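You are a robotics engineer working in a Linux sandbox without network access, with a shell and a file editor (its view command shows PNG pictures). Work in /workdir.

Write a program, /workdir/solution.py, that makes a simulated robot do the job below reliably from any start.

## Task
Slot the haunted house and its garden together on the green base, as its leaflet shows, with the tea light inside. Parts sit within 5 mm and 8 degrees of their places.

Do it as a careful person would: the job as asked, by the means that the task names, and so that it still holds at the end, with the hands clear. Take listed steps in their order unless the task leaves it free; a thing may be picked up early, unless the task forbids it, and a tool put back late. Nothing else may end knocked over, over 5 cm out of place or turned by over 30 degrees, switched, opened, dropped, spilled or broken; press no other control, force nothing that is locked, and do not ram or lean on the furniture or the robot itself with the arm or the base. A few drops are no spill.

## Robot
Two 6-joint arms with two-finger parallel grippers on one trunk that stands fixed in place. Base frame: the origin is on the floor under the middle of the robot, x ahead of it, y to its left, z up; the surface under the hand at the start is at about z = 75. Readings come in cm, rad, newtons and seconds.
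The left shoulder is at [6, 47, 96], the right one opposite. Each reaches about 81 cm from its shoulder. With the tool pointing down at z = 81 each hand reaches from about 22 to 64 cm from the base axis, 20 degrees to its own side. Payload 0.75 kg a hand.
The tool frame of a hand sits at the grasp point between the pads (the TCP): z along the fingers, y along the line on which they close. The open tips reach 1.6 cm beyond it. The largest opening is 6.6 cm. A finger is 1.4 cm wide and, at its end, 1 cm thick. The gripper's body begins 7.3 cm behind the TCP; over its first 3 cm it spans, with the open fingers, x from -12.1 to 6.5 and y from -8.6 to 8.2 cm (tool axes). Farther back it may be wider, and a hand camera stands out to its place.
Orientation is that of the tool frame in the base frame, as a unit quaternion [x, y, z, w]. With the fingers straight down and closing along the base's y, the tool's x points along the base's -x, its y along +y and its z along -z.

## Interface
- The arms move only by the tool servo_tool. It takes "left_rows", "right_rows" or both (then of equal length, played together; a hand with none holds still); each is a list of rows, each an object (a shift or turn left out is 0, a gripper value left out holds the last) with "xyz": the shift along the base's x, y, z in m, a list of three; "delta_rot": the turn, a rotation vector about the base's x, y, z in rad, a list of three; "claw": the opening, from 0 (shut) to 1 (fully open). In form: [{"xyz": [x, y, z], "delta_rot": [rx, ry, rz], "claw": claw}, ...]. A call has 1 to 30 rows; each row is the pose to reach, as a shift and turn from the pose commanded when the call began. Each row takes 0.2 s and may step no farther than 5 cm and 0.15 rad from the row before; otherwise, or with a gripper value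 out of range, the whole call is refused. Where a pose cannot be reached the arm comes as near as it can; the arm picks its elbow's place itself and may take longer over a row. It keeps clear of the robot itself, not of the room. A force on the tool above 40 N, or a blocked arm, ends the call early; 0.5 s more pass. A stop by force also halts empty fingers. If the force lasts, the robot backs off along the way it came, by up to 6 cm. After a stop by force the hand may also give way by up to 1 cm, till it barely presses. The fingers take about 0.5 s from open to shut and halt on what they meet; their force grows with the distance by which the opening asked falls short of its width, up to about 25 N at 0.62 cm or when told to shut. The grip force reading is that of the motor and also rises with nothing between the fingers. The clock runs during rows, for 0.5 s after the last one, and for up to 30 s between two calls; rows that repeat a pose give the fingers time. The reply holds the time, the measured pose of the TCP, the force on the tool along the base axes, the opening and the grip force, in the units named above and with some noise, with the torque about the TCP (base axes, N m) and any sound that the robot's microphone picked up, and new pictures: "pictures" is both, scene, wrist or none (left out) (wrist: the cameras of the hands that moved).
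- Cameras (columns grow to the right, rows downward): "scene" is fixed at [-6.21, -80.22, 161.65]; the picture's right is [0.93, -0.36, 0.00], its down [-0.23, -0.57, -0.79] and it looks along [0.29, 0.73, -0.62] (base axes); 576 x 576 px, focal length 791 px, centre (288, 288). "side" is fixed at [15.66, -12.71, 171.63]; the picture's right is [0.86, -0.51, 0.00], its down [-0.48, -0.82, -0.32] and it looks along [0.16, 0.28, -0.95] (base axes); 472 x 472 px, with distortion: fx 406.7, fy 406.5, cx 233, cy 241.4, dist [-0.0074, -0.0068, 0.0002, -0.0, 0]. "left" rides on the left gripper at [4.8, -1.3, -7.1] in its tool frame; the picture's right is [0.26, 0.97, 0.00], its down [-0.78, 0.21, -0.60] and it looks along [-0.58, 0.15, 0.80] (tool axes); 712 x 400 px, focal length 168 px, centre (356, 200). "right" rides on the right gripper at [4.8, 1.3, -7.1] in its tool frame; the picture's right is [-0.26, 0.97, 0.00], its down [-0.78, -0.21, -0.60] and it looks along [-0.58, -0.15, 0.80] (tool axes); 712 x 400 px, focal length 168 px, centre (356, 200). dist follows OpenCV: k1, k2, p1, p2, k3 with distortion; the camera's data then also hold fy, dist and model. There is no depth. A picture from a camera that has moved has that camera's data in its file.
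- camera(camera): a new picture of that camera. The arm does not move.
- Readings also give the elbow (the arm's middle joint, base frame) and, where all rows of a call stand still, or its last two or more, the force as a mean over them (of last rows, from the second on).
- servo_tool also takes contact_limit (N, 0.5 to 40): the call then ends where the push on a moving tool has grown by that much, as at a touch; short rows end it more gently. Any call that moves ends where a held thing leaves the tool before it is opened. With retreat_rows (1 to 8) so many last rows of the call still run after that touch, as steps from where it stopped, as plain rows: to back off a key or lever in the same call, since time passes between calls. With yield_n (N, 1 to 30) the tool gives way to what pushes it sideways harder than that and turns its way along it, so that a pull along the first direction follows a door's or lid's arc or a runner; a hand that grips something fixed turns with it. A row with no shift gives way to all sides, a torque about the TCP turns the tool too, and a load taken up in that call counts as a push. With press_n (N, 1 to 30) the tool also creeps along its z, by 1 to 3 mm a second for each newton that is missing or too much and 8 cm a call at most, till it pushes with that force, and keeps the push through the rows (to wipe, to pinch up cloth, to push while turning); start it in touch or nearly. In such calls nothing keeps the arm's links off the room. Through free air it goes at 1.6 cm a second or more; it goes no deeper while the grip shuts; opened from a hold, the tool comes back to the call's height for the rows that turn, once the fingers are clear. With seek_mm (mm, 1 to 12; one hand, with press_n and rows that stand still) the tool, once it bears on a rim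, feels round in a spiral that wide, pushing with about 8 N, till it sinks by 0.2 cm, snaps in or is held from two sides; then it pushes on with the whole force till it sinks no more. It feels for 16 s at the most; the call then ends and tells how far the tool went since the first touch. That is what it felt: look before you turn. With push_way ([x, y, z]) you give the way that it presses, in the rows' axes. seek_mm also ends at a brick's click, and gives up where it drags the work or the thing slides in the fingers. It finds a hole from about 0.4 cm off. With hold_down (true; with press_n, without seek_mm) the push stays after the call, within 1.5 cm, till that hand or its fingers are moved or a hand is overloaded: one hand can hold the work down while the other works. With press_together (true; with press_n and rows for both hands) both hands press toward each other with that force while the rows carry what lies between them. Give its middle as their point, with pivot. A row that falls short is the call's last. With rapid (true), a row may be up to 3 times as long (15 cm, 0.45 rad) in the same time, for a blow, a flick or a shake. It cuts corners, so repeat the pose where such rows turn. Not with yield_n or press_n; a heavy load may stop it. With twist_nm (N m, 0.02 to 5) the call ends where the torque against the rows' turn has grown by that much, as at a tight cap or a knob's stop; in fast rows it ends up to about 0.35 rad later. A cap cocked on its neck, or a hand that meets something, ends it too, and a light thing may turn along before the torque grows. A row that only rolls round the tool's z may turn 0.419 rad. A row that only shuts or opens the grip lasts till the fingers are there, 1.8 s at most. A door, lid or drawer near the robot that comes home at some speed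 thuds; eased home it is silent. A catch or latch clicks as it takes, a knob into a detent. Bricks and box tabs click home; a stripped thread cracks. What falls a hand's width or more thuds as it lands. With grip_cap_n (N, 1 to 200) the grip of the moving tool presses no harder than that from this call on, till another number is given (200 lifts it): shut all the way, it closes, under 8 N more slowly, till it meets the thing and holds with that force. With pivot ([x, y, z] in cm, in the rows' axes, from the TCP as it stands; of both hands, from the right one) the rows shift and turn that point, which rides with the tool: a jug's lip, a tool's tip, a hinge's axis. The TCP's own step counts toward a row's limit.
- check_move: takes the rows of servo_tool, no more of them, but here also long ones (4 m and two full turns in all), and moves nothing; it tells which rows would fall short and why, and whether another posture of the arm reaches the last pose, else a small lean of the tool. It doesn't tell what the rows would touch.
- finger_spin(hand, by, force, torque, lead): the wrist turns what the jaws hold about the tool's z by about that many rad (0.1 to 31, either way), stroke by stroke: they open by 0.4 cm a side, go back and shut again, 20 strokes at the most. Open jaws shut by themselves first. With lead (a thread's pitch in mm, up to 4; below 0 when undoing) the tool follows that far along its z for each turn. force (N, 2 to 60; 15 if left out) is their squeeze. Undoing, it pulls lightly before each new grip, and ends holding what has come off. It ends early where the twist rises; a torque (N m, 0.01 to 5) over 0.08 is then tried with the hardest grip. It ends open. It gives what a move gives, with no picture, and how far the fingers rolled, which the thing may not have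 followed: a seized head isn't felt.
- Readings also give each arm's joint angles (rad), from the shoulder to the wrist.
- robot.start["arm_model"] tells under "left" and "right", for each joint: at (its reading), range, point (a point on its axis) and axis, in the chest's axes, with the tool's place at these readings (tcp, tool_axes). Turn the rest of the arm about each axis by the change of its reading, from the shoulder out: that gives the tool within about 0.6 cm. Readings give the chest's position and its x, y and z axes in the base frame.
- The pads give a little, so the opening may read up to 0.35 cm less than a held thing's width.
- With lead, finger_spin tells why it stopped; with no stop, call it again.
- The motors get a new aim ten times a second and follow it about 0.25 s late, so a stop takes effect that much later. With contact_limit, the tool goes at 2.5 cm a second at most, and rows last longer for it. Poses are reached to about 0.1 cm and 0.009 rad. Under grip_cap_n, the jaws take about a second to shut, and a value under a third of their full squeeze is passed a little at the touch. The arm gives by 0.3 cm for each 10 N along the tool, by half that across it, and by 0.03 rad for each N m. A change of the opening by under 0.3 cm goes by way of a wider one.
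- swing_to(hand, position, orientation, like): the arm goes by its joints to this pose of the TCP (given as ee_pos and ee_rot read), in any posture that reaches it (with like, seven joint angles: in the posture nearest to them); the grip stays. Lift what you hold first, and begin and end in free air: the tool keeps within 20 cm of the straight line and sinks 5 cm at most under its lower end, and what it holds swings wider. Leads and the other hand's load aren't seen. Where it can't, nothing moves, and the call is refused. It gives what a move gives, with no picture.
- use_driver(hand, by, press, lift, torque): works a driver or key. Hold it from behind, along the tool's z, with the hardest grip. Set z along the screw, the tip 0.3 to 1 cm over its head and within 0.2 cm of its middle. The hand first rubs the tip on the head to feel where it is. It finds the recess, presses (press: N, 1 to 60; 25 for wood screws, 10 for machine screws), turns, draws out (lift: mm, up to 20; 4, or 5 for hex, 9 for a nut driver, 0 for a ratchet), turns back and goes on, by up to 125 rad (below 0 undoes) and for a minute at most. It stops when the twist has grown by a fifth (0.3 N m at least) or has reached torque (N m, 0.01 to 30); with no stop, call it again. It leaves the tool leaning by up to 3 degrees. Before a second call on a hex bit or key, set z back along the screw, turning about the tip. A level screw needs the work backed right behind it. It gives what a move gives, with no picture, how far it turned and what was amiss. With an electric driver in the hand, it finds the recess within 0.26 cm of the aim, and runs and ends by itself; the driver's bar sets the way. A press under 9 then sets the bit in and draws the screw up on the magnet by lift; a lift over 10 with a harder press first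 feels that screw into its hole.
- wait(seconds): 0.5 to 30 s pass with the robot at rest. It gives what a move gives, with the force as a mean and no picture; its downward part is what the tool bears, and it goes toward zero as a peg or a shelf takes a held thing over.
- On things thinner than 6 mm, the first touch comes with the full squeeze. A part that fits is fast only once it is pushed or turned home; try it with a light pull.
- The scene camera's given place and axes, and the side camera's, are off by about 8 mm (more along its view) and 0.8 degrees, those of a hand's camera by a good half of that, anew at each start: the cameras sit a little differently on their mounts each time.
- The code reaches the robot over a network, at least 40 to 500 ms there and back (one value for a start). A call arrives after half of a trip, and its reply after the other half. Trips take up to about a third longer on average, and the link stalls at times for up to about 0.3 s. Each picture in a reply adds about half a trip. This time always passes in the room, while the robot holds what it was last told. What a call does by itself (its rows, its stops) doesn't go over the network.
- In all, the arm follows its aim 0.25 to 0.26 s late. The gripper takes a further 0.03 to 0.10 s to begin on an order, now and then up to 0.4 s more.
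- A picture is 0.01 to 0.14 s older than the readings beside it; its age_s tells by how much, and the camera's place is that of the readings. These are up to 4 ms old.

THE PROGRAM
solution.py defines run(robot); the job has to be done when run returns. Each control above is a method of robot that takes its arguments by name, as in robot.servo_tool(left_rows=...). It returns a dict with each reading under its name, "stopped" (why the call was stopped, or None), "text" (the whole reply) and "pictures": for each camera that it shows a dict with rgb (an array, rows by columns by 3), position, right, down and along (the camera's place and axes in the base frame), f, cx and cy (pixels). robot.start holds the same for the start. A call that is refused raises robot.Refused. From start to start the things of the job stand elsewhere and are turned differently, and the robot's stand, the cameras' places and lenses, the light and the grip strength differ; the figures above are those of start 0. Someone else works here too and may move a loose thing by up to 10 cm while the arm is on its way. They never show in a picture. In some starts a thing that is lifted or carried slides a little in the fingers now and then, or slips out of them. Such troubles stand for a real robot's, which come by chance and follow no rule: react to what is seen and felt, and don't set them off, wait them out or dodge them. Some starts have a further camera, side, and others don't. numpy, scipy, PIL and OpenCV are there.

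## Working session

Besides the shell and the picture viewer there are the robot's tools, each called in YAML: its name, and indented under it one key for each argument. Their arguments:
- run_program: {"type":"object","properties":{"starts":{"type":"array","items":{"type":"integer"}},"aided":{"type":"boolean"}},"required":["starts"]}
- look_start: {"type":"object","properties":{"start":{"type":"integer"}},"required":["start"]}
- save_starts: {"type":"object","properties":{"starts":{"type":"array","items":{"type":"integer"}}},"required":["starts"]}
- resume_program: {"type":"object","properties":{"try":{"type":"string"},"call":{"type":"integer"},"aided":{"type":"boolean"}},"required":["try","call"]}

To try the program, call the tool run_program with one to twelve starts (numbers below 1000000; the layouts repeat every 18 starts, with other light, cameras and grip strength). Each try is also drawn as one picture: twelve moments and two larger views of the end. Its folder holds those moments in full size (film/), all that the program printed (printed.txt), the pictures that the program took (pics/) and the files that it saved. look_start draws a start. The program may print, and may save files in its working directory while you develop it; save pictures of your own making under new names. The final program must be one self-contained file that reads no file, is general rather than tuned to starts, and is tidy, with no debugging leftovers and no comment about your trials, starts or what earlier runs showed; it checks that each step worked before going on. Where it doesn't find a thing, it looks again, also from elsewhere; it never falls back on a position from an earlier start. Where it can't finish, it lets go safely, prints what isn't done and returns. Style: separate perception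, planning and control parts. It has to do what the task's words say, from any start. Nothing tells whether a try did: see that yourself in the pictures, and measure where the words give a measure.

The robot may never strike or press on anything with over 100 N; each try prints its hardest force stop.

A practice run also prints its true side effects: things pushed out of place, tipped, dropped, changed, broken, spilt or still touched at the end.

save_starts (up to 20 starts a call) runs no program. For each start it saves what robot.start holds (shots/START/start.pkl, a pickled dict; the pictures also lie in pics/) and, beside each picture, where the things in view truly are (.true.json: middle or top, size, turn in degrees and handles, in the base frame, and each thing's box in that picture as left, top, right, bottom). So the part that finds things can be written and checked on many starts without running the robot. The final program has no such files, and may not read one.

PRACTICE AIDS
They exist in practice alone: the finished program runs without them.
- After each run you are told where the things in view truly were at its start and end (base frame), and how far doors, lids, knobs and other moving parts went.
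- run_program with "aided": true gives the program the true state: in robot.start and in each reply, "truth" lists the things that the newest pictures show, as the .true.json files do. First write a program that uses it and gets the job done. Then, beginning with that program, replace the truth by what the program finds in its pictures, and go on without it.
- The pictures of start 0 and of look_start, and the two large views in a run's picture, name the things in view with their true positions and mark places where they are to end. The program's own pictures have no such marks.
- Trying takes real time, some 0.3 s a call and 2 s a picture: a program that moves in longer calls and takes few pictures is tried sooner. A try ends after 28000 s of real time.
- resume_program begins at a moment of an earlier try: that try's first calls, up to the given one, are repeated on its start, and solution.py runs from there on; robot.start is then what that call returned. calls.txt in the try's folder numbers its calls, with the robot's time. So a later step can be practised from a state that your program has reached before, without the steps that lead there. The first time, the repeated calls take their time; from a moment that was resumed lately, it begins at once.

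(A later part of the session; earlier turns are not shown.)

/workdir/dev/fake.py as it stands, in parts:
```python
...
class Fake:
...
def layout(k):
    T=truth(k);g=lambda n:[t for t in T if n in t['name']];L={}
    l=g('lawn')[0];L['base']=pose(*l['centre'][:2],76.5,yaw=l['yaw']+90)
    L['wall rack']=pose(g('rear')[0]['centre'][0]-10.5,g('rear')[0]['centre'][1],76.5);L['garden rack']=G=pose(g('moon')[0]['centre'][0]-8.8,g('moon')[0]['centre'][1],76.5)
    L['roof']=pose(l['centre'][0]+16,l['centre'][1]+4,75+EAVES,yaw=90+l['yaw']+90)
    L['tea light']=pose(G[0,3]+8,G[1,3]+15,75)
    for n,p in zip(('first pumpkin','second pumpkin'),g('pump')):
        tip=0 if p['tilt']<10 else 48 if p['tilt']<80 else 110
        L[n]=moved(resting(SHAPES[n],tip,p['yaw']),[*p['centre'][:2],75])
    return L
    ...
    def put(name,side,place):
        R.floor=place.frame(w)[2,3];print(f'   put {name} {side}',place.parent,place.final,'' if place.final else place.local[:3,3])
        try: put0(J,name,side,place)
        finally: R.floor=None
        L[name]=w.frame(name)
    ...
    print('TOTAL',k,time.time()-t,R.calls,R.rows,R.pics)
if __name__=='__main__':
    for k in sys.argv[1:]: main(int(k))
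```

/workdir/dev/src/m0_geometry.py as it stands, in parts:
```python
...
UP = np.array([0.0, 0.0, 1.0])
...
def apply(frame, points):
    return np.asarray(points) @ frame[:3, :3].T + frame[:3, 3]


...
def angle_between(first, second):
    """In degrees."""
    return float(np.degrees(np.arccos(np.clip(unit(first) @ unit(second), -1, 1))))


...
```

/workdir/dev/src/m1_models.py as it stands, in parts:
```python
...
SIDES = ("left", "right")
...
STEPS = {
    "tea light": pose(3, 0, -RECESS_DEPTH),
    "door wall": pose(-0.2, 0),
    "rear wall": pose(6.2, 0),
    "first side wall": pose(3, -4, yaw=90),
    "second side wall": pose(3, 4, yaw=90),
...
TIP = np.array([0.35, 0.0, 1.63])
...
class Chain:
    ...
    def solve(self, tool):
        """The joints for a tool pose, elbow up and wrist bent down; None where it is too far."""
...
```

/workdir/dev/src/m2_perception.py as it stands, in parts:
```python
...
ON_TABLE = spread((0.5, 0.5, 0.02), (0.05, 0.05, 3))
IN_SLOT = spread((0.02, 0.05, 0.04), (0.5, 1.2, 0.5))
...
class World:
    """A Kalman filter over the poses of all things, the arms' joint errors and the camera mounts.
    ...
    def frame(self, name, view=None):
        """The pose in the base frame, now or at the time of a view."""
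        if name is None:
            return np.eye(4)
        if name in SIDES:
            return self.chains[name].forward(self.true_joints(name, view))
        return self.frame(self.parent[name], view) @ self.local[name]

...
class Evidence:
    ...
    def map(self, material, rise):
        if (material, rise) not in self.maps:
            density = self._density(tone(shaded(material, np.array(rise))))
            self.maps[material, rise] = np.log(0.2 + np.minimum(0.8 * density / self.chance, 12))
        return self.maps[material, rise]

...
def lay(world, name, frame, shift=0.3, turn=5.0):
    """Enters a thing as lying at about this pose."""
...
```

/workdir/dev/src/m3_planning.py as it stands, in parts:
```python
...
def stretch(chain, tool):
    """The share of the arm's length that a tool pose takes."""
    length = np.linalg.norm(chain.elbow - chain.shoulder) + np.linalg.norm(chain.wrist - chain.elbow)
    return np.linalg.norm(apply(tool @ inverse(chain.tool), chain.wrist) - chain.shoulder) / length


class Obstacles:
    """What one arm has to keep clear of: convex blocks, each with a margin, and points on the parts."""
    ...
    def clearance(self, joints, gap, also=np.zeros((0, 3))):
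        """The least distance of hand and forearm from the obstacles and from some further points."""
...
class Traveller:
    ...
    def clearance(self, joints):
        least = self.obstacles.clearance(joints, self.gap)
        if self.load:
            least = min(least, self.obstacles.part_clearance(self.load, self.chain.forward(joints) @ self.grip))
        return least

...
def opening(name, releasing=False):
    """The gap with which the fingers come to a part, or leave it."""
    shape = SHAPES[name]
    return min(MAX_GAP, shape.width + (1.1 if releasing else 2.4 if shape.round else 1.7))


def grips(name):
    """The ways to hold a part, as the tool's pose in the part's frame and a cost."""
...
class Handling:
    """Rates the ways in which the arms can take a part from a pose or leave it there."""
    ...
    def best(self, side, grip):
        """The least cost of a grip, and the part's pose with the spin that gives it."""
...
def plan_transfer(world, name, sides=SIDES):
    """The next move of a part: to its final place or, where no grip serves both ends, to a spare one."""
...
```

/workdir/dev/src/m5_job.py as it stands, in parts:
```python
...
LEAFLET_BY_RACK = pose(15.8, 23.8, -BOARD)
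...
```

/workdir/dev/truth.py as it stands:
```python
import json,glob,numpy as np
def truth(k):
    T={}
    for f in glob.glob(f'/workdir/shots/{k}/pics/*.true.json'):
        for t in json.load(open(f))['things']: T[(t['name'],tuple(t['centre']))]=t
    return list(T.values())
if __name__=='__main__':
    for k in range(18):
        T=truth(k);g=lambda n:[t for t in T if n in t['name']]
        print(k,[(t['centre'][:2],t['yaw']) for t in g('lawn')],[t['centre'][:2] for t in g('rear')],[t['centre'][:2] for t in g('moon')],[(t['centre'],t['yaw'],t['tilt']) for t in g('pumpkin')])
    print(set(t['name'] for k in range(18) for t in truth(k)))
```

```bash
cd /workdir; cat > dev/p2.py <<'EOF'
import sys;sys.path.insert(0,'dev')
from fake import *
def staged(k,upto):
    R=Fake(k);w=World(R.start);L=layout(k)
    for n,T in L.items(): lay(w,n,T)
    w.put('leaflet',None,w.frame('garden rack')@LEAFLET_BY_RACK,ON_TABLE)
    for n in STEPS:
        if n==upto: break
        w.put(n,'base',STEPS[n],IN_SLOT)
    return w
def ends(w,n):
    o=[]
    for T,tk in((w.frame(n),True),(w.frame('base')@STEPS[n],False)):
        H=Handling(w,n,T,tk)
        for s in SIDES: o.append(min(H.best(s,g)[0]+c for g,c in grips(n)))
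    return np.array(o)
if __name__=='__main__':
  for k in map(int,sys.argv[1:]):
    print('layout',k)
    for n in STEPS:
        w=staged(k,n);t=time.time();tr=plan_transfer(w,n);t=time.time()-t
        if tr is None: print('  ',n,'NONE',ends(w,n));continue
        A=tr.source@tr.grip;B=tr.place.frame(w)@tr.grip;ch=w.chains[tr.side]
        cl=[Obstacles(w,tr.side,n,False).clearance(ch.solve(T),opening(n,r)) for T,r in((A,False),(B,True))]
        lean=[angle_between(T[:3,2],-UP) for T in(A,B)]
        if not tr.place.final or max(lean)>25 or min(cl)<.6 or max(stretch(ch,A),stretch(ch,B))>.96:
            print('  ',n,tr.side,'final' if tr.place.final else f'RELAY {tr.place.parent} {tr.place.local[:3,3]}','lean',np.array(lean),'stretch %.3f %.3f'%(stretch(ch,A),stretch(ch,B)),'clear',np.array(cl),apply(tr.grip,TIP),'%.1fs'%t,flush=True)
EOF
(python3 dev/p2.py 0 1 2 3 4 5 6 7 8 > dev/o1.txt 2>&1 &  python3 dev/p2.py 9 10 11 12 13 14 15 16 17 > dev/o2.txt 2>&1; wait); cat dev/o1.txt dev/o2.txt
```

```text
layout 0
   tea light right final lean [18. 18.] stretch 0.947 0.935 clear [0.98 0.58] [ 0.   -0.15  1.12] 3.0s
   bat right final lean [18. 18.] stretch 0.609 0.952 clear [0.55 0.63] [0.   1.25 1.6 ] 0.8s
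   forked tree left final lean [36. 36.] stretch 0.948 0.587 clear [2.42 4.65] [0.   1.75 6.3 ] 0.1s
   tall tree right RELAY base [-7.4  7.8 -1. ] lean [27. 27.] stretch 0.713 0.951 clear [2.   1.03] [0.  0.  7.4] 1.8s
   gravestone left final lean [27. 27.] stretch 0.923 0.518 clear [1.61 1.09] [0. 0. 2.] 0.2s
   gate right final lean [27. 27.] stretch 0.719 0.815 clear [2.68 0.84] [0.  0.  2.9] 0.4s
   first pumpkin left final lean [18.18 18.18] stretch 0.934 0.630 clear [1.27 0.29] [ 0.   -0.16  0.62] 1.7s
   second pumpkin right final lean [9.09 9.09] stretch 0.594 0.876 clear [1.33 0.53] [0.   0.08 0.61] 1.7s
layout 1
   tea light left final lean [36. 36.] stretch 0.942 0.782 clear [0.91 0.52] [ 0.   -0.29  1.2 ] 0.8s
   bat right final lean [36. 36.] stretch 0.706 0.968 clear [0.41 0.61] [0.   1.25 1.6 ] 3.6s
   forked tree right RELAY base [-7.4 -7.8  0. ] lean [9. 9.] stretch 0.968 0.895 clear [0.84 3.7 ] [0.   1.75 6.3 ] 1.4s
   tall tree NONE [ inf 0.23  inf  inf]
   gravestone right RELAY base [-7.4 -7.8  0. ] lean [9. 9.] stretch 0.868 0.913 clear [1.57 1.92] [0. 0. 2.] 1.0s
   moon right final lean [27. 27.] stretch 0.958 0.917 clear [7.29 4.15] [0.  0.  8.6] 0.0s
   gate right final lean [27. 27.] stretch 0.854 0.923 clear [2.68 0.84] [0.  0.  2.9] 0.1s
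   first pumpkin right RELAY base [ -2.73 -10.97   0.66] lean [11.64 11.64] stretch 0.627 0.905 clear [0.81 0.81] [ 0.  -0.3  0.7] 9.5s
   second pumpkin right final lean [18.18 18.18] stretch 0.825 0.938 clear [1.27 0.47] [ 0.   -0.16  0.62] 0.9s
layout 2
   tea light left final lean [27. 27.] stretch 0.928 0.740 clear [0.93 0.54] [ 0.   -0.23  1.15] 1.3s
   bat right final lean [36. 36.] stretch 0.629 0.966 clear [0.41 0.61] [0.   1.25 1.6 ] 3.9s
   forked tree right RELAY base [-7.4 -7.8  0. ] lean [0. 0.] stretch 0.937 0.908 clear [0.94 2.74] [0.   1.75 6.3 ] 1.6s
   tall tree right RELAY base [-7.4  7.8 -1. ] lean [36. 36.] stretch 0.767 0.965 clear [2.44 0.14] [0.  0.  8.4] 1.4s
   gravestone left final lean [36. 36.] stretch 0.931 0.499 clear [1.62 1.36] [0. 0. 2.] 0.1s
   moon right final lean [18. 18.] stretch 0.912 0.971 clear [7.36 3.93] [0.  0.  8.6] 0.0s
   gate right final lean [27. 27.] stretch 0.785 0.885 clear [2.68 0.84] [0.  0.  2.9] 0.2s
   first pumpkin right RELAY base [ -2.73 -10.97   0.66] lean [27.27 20.73] stretch 0.906 0.843 clear [1.23 0.76] [0.   0.23 0.66] 12.3s
   second pumpkin right final lean [9.09 9.09] stretch 0.701 0.939 clear [1.33 0.53] [0.   0.08 0.61] 1.3s
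layout 3
   tea light left final lean [0. 0.] stretch 0.963 0.712 clear [1.1 0.7] [0.  0.  1.1] 2.9s
   bat right final lean [36. 36.] stretch 0.598 0.975 clear [0.41 0.61] [0.   1.25 1.6 ] 5.3s
   forked tree left final lean [18. 18.] stretch 0.966 0.556 clear [3.11 5.06] [0.   1.75 6.3 ] 0.1s
   tall tree right RELAY base [-7.4 -7.8 -1. ] lean [9. 9.] stretch 0.819 0.930 clear [1.39 2.47] [0.  0.  7.4] 0.8s
   gravestone left final lean [27. 27.] stretch 0.855 0.428 clear [1.61 1.08] [0. 0. 2.] 0.3s
   moon right final lean [18. 18.] stretch 0.888 0.965 clear [7.36 3.93] [0.  0.  8.6] 0.1s
   gate right final lean [27. 27.] stretch 0.773 0.931 clear [2.68 0.84] [0.  0.  2.9] 0.3s
   first pumpkin right RELAY garden rack [-6.56  4.5   0.66] lean [27.27 20.73] stretch 0.743 0.770 clear [1.23 0.76] [0.   0.23 0.66] 14.2s
   second pumpkin right final lean [30.72 18.18] stretch 0.796 0.947 clear [0.2  0.47] [ 0.   -0.16  0.62] 7.7s
layout 4
   tea light left final lean [18. 18.] stretch 0.923 0.721 clear [0.97 0.58] [ 0.   -0.15  1.12] 2.0s
   bat right final lean [45. 45.] stretch 0.649 0.957 clear [0.35 0.65] [0.   1.25 1.6 ] 4.8s
   forked tree left final lean [36. 36.] stretch 0.949 0.585 clear [3.22 4.65] [0.   1.75 6.3 ] 0.1s
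   tall tree NONE [ inf 0.21 9.19  inf]
   ghost right final lean [9. 9.] stretch 0.827 0.967 clear [2.12 2.06] [0.  0.  3.6] 0.1s
   moon right final lean [27. 27.] stretch 0.924 0.956 clear [7.3  4.15] [0.  0.  8.6] 0.0s
   gate right final lean [27. 27.] stretch 0.834 0.928 clear [2.68 0.84] [0.  0.  2.9] 0.2s
   first pumpkin right RELAY garden rack [-6.3  -2.24  0.66] lean [27.27 20.73] stretch 0.925 0.906 clear [1.23 0.76] [ 0.   -0.23  0.66] 9.3s
   second pumpkin right RELAY garden rack [ 2.7  -1.76  0.66] lean [36.36 11.64] stretch 0.940 0.859 clear [1.22 0.81] [0.  0.3 0.7] 10.6s
layout 5
   tea light left final lean [36. 36.] stretch 0.942 0.780 clear [0.91 0.52] [ 0.   -0.29  1.2 ] 0.8s
   bat right final lean [45. 45.] stretch 0.693 0.972 clear [0.35 0.65] [0.   1.25 1.6 ] 4.2s
   forked tree right RELAY base [-7.4 -7.8  0. ] lean [9. 9.] stretch 0.968 0.915 clear [0.84 3.7 ] [0.   1.75 6.3 ] 1.5s
   tall tree NONE [ inf 0.23  inf  inf]
   gravestone right RELAY base [-7.4 -7.8  0. ] lean [9. 9.] stretch 0.868 0.932 clear [1.57 1.92] [0. 0. 2.] 1.1s
   moon right final lean [27. 27.] stretch 0.953 0.963 clear [7.15 4.08] [0.  0.  8.6] 0.0s
   gate right final lean [27. 27.] stretch 0.854 0.941 clear [2.68 0.84] [0.  0.  2.9] 0.1s
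   first pumpkin right RELAY base [ -2.73 -10.97   0.66] lean [22.53 20.73] stretch 0.955 0.896 clear [0.24 0.76] [ 0.   -0.23  0.66] 6.7s
   second pumpkin NONE [ inf  inf 4.16 4.1 ]
layout 6
   bat right final lean [36. 36.] stretch 0.532 0.940 clear [0.41 0.61] [0.   1.25 1.6 ] 5.7s
   tall tree left final lean [36. 36.] stretch 0.958 0.742 clear [0.32 0.15] [0.  0.  7.4] 2.2s
   gate NONE [0.16 0.03  inf  inf]
   first fence NONE [0.48  inf  inf  inf]
   second fence NONE [inf inf inf inf]
   first pumpkin NONE [ inf  inf 5.84  inf]
   second pumpkin right RELAY garden rack [-1.56  0.5   0.66] lean [27.27 20.73] stretch 0.776 0.710 clear [1.23 0.76] [0.   0.23 0.66] 18.2s
layout 7
   tea light left final lean [27. 27.] stretch 0.928 0.729 clear [0.93 0.54] [ 0.   -0.23  1.15] 1.8s
   bat right final lean [36. 36.] stretch 0.629 0.965 clear [0.41 0.61] [0.   1.25 1.6 ] 4.2s
   forked tree right RELAY base [-7.4 -7.8  0. ] lean [0. 0.] stretch 0.937 0.909 clear [0.94 2.74] [0.   1.75 6.3 ] 1.5s
   tall tree right RELAY base [-7.4  7.8 -1. ] lean [36. 36.] stretch 0.767 0.967 clear [2.44 0.14] [0.  0.  8.4] 1.4s
   gravestone left final lean [36. 36.] stretch 0.931 0.488 clear [1.62 1.36] [0. 0. 2.] 0.1s
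   moon right final lean [18. 18.] stretch 0.912 0.969 clear [7.36 3.93] [0.  0.  8.6] 0.0s
   gate right final lean [27. 27.] stretch 0.785 0.886 clear [2.68 0.84] [0.  0.  2.9] 0.1s
   first pumpkin right RELAY base [ -2.73 -10.97   0.66] lean [27.27 20.73] stretch 0.908 0.845 clear [1.23 0.76] [0.   0.23 0.66] 11.4s
   second pumpkin right RELAY garden rack [ 2.7  -1.76  0.66] lean [46.36 15.64] stretch 0.470 0.910 clear [0.68 0.78] [0.   0.45 0.88] 10.0s
layout 8
   tea light left final lean [18. 18.] stretch 0.922 0.707 clear [0.97 0.58] [ 0.   -0.15  1.12] 2.3s
   bat right final lean [18. 18.] stretch 0.609 0.969 clear [0.55 0.63] [0.   1.25 1.6 ] 0.6s
   forked tree left final lean [36. 36.] stretch 0.948 0.560 clear [3.52 4.63] [0.   1.75 6.3 ] 0.1s
   tall tree right RELAY base [-7.4  7.8 -1. ] lean [27. 27.] stretch 0.713 0.979 clear [2.   1.03] [0.  0.  7.4] 1.3s
   gravestone left final lean [27. 27.] stretch 0.923 0.484 clear [1.61 1.09] [0. 0. 2.] 0.2s
   gate right final lean [27. 27.] stretch 0.726 0.851 clear [2.68 0.31] [0.  0.  2.9] 0.4s
   first pumpkin right RELAY garden rack [-6.56  4.5   0.66] lean [27.27 20.73] stretch 0.749 0.695 clear [1.23 0.76] [0.   0.23 0.66] 14.5s
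   second pumpkin right final lean [38.91  9.09] stretch 0.937 0.903 clear [0.7  0.53] [0.   0.08 0.61] 1.0s
layout 9
   tea light left final lean [27. 27.] stretch 0.928 0.728 clear [0.93 0.54] [ 0.   -0.23  1.15] 1.4s
   bat right final lean [36. 36.] stretch 0.629 0.955 clear [0.41 0.61] [0.   1.25 1.6 ] 4.4s
   forked tree right RELAY base [-7.4 -7.8  0. ] lean [0. 0.] stretch 0.937 0.943 clear [0.94 2.74] [0.   1.75 6.3 ] 1.4s
   tall tree right RELAY base [-7.4 -7.8 -1. ] lean [9. 9.] stretch 0.840 0.917 clear [1.39 2.47] [0.  0.  7.4] 0.8s
   gravestone left final lean [36. 36.] stretch 0.931 0.542 clear [1.62 1.36] [0. 0. 2.] 0.1s
   gate right final lean [27. 27.] stretch 0.785 0.919 clear [2.68 0.84] [0.  0.  2.9] 0.1s
   first pumpkin right RELAY base [ -2.73 -10.97   0.66] lean [27.27 20.73] stretch 0.542 0.888 clear [0.89 0.76] [0.   0.23 0.66] 13.7s
   second pumpkin right final lean [18.18 18.18] stretch 0.669 0.936 clear [1.27 0.47] [ 0.   -0.16  0.62] 2.1s
layout 10
   tea light left final lean [18. 18.] stretch 0.922 0.691 clear [0.97 0.58] [ 0.   -0.15  1.12] 2.0s
   bat right final lean [27. 27.] stretch 0.579 0.939 clear [0.48 0.63] [0.   1.25 1.6 ] 0.6s
   forked tree left final lean [36. 36.] stretch 0.948 0.575 clear [3.52 4.52] [0.   1.75 6.3 ] 0.1s
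   tall tree right RELAY base [-7.4  7.8 -1. ] lean [36. 36.] stretch 0.691 0.960 clear [2.44 0.14] [0.  0.  8.4] 1.5s
   gravestone left final lean [27. 27.] stretch 0.923 0.488 clear [1.61 1.09] [0. 0. 2.] 0.2s
   gate right final lean [27. 27.] stretch 0.726 0.878 clear [2.68 0.31] [0.  0.  2.9] 0.4s
   first pumpkin right RELAY garden rack [-2.3  -0.24  0.66] lean [6.55 6.55] stretch 0.529 0.726 clear [0.48 0.85] [0.   0.41 0.81] 14.7s
   second pumpkin right final lean [9.09 9.09] stretch 0.630 0.931 clear [1.33 0.53] [0.   0.08 0.61] 1.7s
layout 11
   tea light left final lean [18. 18.] stretch 0.934 0.716 clear [0.97 0.58] [ 0.   -0.15  1.12] 2.5s
   bat right final lean [27. 27.] stretch 0.579 0.941 clear [0.48 0.63] [0.   1.25 1.6 ] 0.6s
   forked tree left final lean [36. 36.] stretch 0.948 0.575 clear [3.52 4.54] [0.   1.75 6.3 ] 0.1s
   tall tree right RELAY base [-7.4  7.8 -1. ] lean [36. 36.] stretch 0.691 0.945 clear [2.44 0.14] [0.  0.  8.4] 1.5s
   gravestone left final lean [27. 27.] stretch 0.923 0.498 clear [1.61 1.09] [0. 0. 2.] 0.2s
   gate right final lean [27. 27.] stretch 0.719 0.855 clear [2.68 0.84] [0.  0.  2.9] 0.3s
   first pumpkin right RELAY garden rack [-2.3  -0.24  0.66] lean [27.27 20.73] stretch 0.526 0.848 clear [0.89 0.75] [0.   0.23 0.66] 14.3s
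   second pumpkin NONE [3.62  inf 4.21 3.45]
layout 12
   tea light left final lean [18. 18.] stretch 0.923 0.697 clear [0.97 0.58] [ 0.   -0.15  1.12] 1.7s
   bat right final lean [45. 45.] stretch 0.649 0.961 clear [0.35 0.65] [0.   1.25 1.6 ] 4.9s
   forked tree left final lean [36. 36.] stretch 0.949 0.595 clear [3.52 4.65] [0.   1.75 6.3 ] 0.1s
   tall tree right RELAY base [-7.4 -7.8 -1. ] lean [9. 9.] stretch 0.884 0.946 clear [1.39 2.47] [0.  0.  7.4] 0.9s
   gravestone left final lean [27. 27.] stretch 0.905 0.504 clear [1.61 1.09] [0. 0. 2.] 0.2s
   moon right final lean [27. 27.] stretch 0.924 0.953 clear [7.3  4.15] [0.  0.  8.6] 0.1s
   gate right final lean [27. 27.] stretch 0.834 0.948 clear [2.68 0.84] [0.  0.  2.9] 0.2s
   first pumpkin left final lean [9.09 9.09] stretch 0.923 0.598 clear [1.33 0.34] [0.   0.08 0.61] 2.2s
   second pumpkin right final lean [18.18 18.18] stretch 0.648 0.961 clear [1.27 0.47] [ 0.   -0.16  0.62] 1.6s
layout 13
   tea light left final lean [0. 0.] stretch 0.963 0.670 clear [1.1 0.7] [0.  0.  1.1] 2.7s
   bat right final lean [45. 45.] stretch 0.577 0.964 clear [0.35 0.65] [0.   1.25 1.6 ] 5.4s
   forked tree left final lean [18. 18.] stretch 0.966 0.527 clear [3.11 5.06] [0.   1.75 6.3 ] 0.1s
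   tall tree right RELAY base [-7.4 -7.8 -1. ] lean [9. 9.] stretch 0.819 0.966 clear [1.39 2.47] [0.  0.  7.4] 0.8s
   gravestone left final lean [27. 27.] stretch 0.855 0.397 clear [1.61 1.08] [0. 0. 2.] 0.3s
   moon right final lean [27. 27.] stretch 0.855 0.949 clear [7.3  4.15] [0.  0.  8.6] 0.0s
   gate left final lean [27. 27.] stretch 0.897 0.434 clear [1.01 0.52] [0.  0.  2.9] 0.2s
   first pumpkin left final lean [9.09 9.09] stretch 0.916 0.500 clear [1.32 0.34] [0.   0.08 0.61] 2.0s
   second pumpkin right RELAY garden rack [3.44 4.5  0.66] lean [27.27 20.73] stretch 0.748 0.851 clear [1.09 0.76] [0.   0.23 0.66] 14.7s
layout 14
   tea light left final lean [36. 36.] stretch 0.942 0.772 clear [0.91 0.52] [ 0.   -0.29  1.2 ] 1.1s
   bat right final lean [45. 45.] stretch 0.693 0.948 clear [0.35 0.65] [0.   1.25 1.6 ] 4.6s
   forked tree right RELAY base [-7.4 -7.8  0. ] lean [9. 9.] stretch 0.968 0.897 clear [0.84 3.7 ] [0.   1.75 6.3 ] 1.4s
   tall tree NONE [  inf  0.23 10.4    inf]
   gravestone right RELAY base [-7.4 -7.8  0. ] lean [9. 9.] stretch 0.868 0.914 clear [1.57 1.92] [0. 0. 2.] 1.0s
   moon right final lean [27. 27.] stretch 0.958 0.944 clear [7.29 4.15] [0.  0.  8.6] 0.0s
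   gate right final lean [27. 27.] stretch 0.854 0.923 clear [2.68 0.84] [0.  0.  2.9] 0.1s
   first pumpkin right RELAY base [ -2.73 -10.97   0.66] lean [27.27 20.73] stretch 0.838 0.885 clear [1.14 0.76] [0.   0.23 0.66] 11.9s
   second pumpkin right final lean [18.18 18.18] stretch 0.656 0.935 clear [1.27 0.47] [ 0.   -0.16  0.62] 1.0s
layout 15
   tea light left final lean [18. 18.] stretch 0.922 0.668 clear [0.97 0.58] [ 0.   -0.15  1.12] 2.5s
   bat right final lean [27. 27.] stretch 0.579 0.965 clear [0.48 0.63] [0.   1.25 1.6 ] 0.5s
   forked tree left final lean [36. 36.] stretch 0.948 0.522 clear [3.52 4.6 ] [0.   1.75 6.3 ] 0.1s
   tall tree right RELAY base [-7.4 -7.8 -1. ] lean [0. 0.] stretch 0.804 0.933 clear [1.08 1.84] [0.  0.  7.4] 1.5s
   gravestone left final lean [27. 27.] stretch 0.923 0.443 clear [1.61 1.09] [0. 0. 2.] 0.2s
   gate right final lean [27. 27.] stretch 0.719 0.881 clear [2.68 0.84] [0.  0.  2.9] 0.3s
   first pumpkin right RELAY garden rack [-2.3  -0.24  0.66] lean [27.27 20.73] stretch 0.892 0.848 clear [1.23 0.75] [0.   0.23 0.66] 13.9s
   second pumpkin right final lean [9.09 9.09] stretch 0.710 0.943 clear [1.33 0.53] [0.   0.08 0.61] 0.8s
layout 16
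   tea light left final lean [36. 36.] stretch 0.938 0.939 clear [0.76 0.51] [0.   0.29 1.2 ] 0.9s
   first side wall left final lean [0. 0.] stretch 0.748 0.968 clear [1.88 0.7 ] [0.  0.  4.7] 0.2s
   roof left final lean [18. 18.] stretch 0.967 0.870 clear [1.29 2.61] [0.   0.   0.74] 0.0s
   bat right final lean [45. 45.] stretch 0.693 0.953 clear [0.35 0.65] [0.   1.25 1.6 ] 3.8s
   forked tree right RELAY base [-7.4 -7.8  0. ] lean [9. 9.] stretch 0.968 0.885 clear [0.84 3.7 ] [0.   1.75 6.3 ] 1.8s
   tall tree NONE [  inf  0.23 10.73   inf]
   gravestone right RELAY base [-7.4 -7.8  0. ] lean [0. 0.] stretch 0.906 0.947 clear [1.57 1.8 ] [0. 0. 2.] 1.2s
   moon right final lean [27. 27.] stretch 0.958 0.958 clear [7.29 4.15] [0.  0.  8.6] 0.0s
   gate right final lean [27. 27.] stretch 0.854 0.908 clear [2.68 0.84] [0.  0.  2.9] 0.1s
   first pumpkin left final lean [18.18 18.18] stretch 0.946 0.722 clear [1.27 0.29] [ 0.   -0.16  0.62] 1.2s
   second pumpkin right final lean [9.09 9.09] stretch 0.712 0.962 clear [1.33 0.53] [0.   0.08 0.61] 0.9s
layout 17
   tea light left final lean [27. 27.] stretch 0.928 0.728 clear [0.93 0.54] [ 0.   -0.23  1.15] 1.8s
   bat right final lean [36. 36.] stretch 0.629 0.959 clear [0.41 0.61] [0.   1.25 1.6 ] 4.2s
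   forked tree right RELAY base [-7.4 -7.8  0. ] lean [0. 0.] stretch 0.937 0.923 clear [0.94 2.74] [0.   1.75 6.3 ] 1.5s
   tall tree NONE [ inf 0.23 9.19  inf]
   gravestone left final lean [36. 36.] stretch 0.931 0.534 clear [1.62 1.36] [0. 0. 2.] 0.1s
   gate right final lean [27. 27.] stretch 0.785 0.900 clear [2.68 0.84] [0.  0.  2.9] 0.1s
   first pumpkin right RELAY base [ -2.73 -10.97   0.66] lean [36.36 11.64] stretch 0.812 0.882 clear [1.11 0.81] [ 0.  -0.3  0.7] 11.4s
   second pumpkin right final lean [9.09 9.09] stretch 0.746 0.958 clear [1.33 0.53] [0.   0.08 0.61] 1.7s
```

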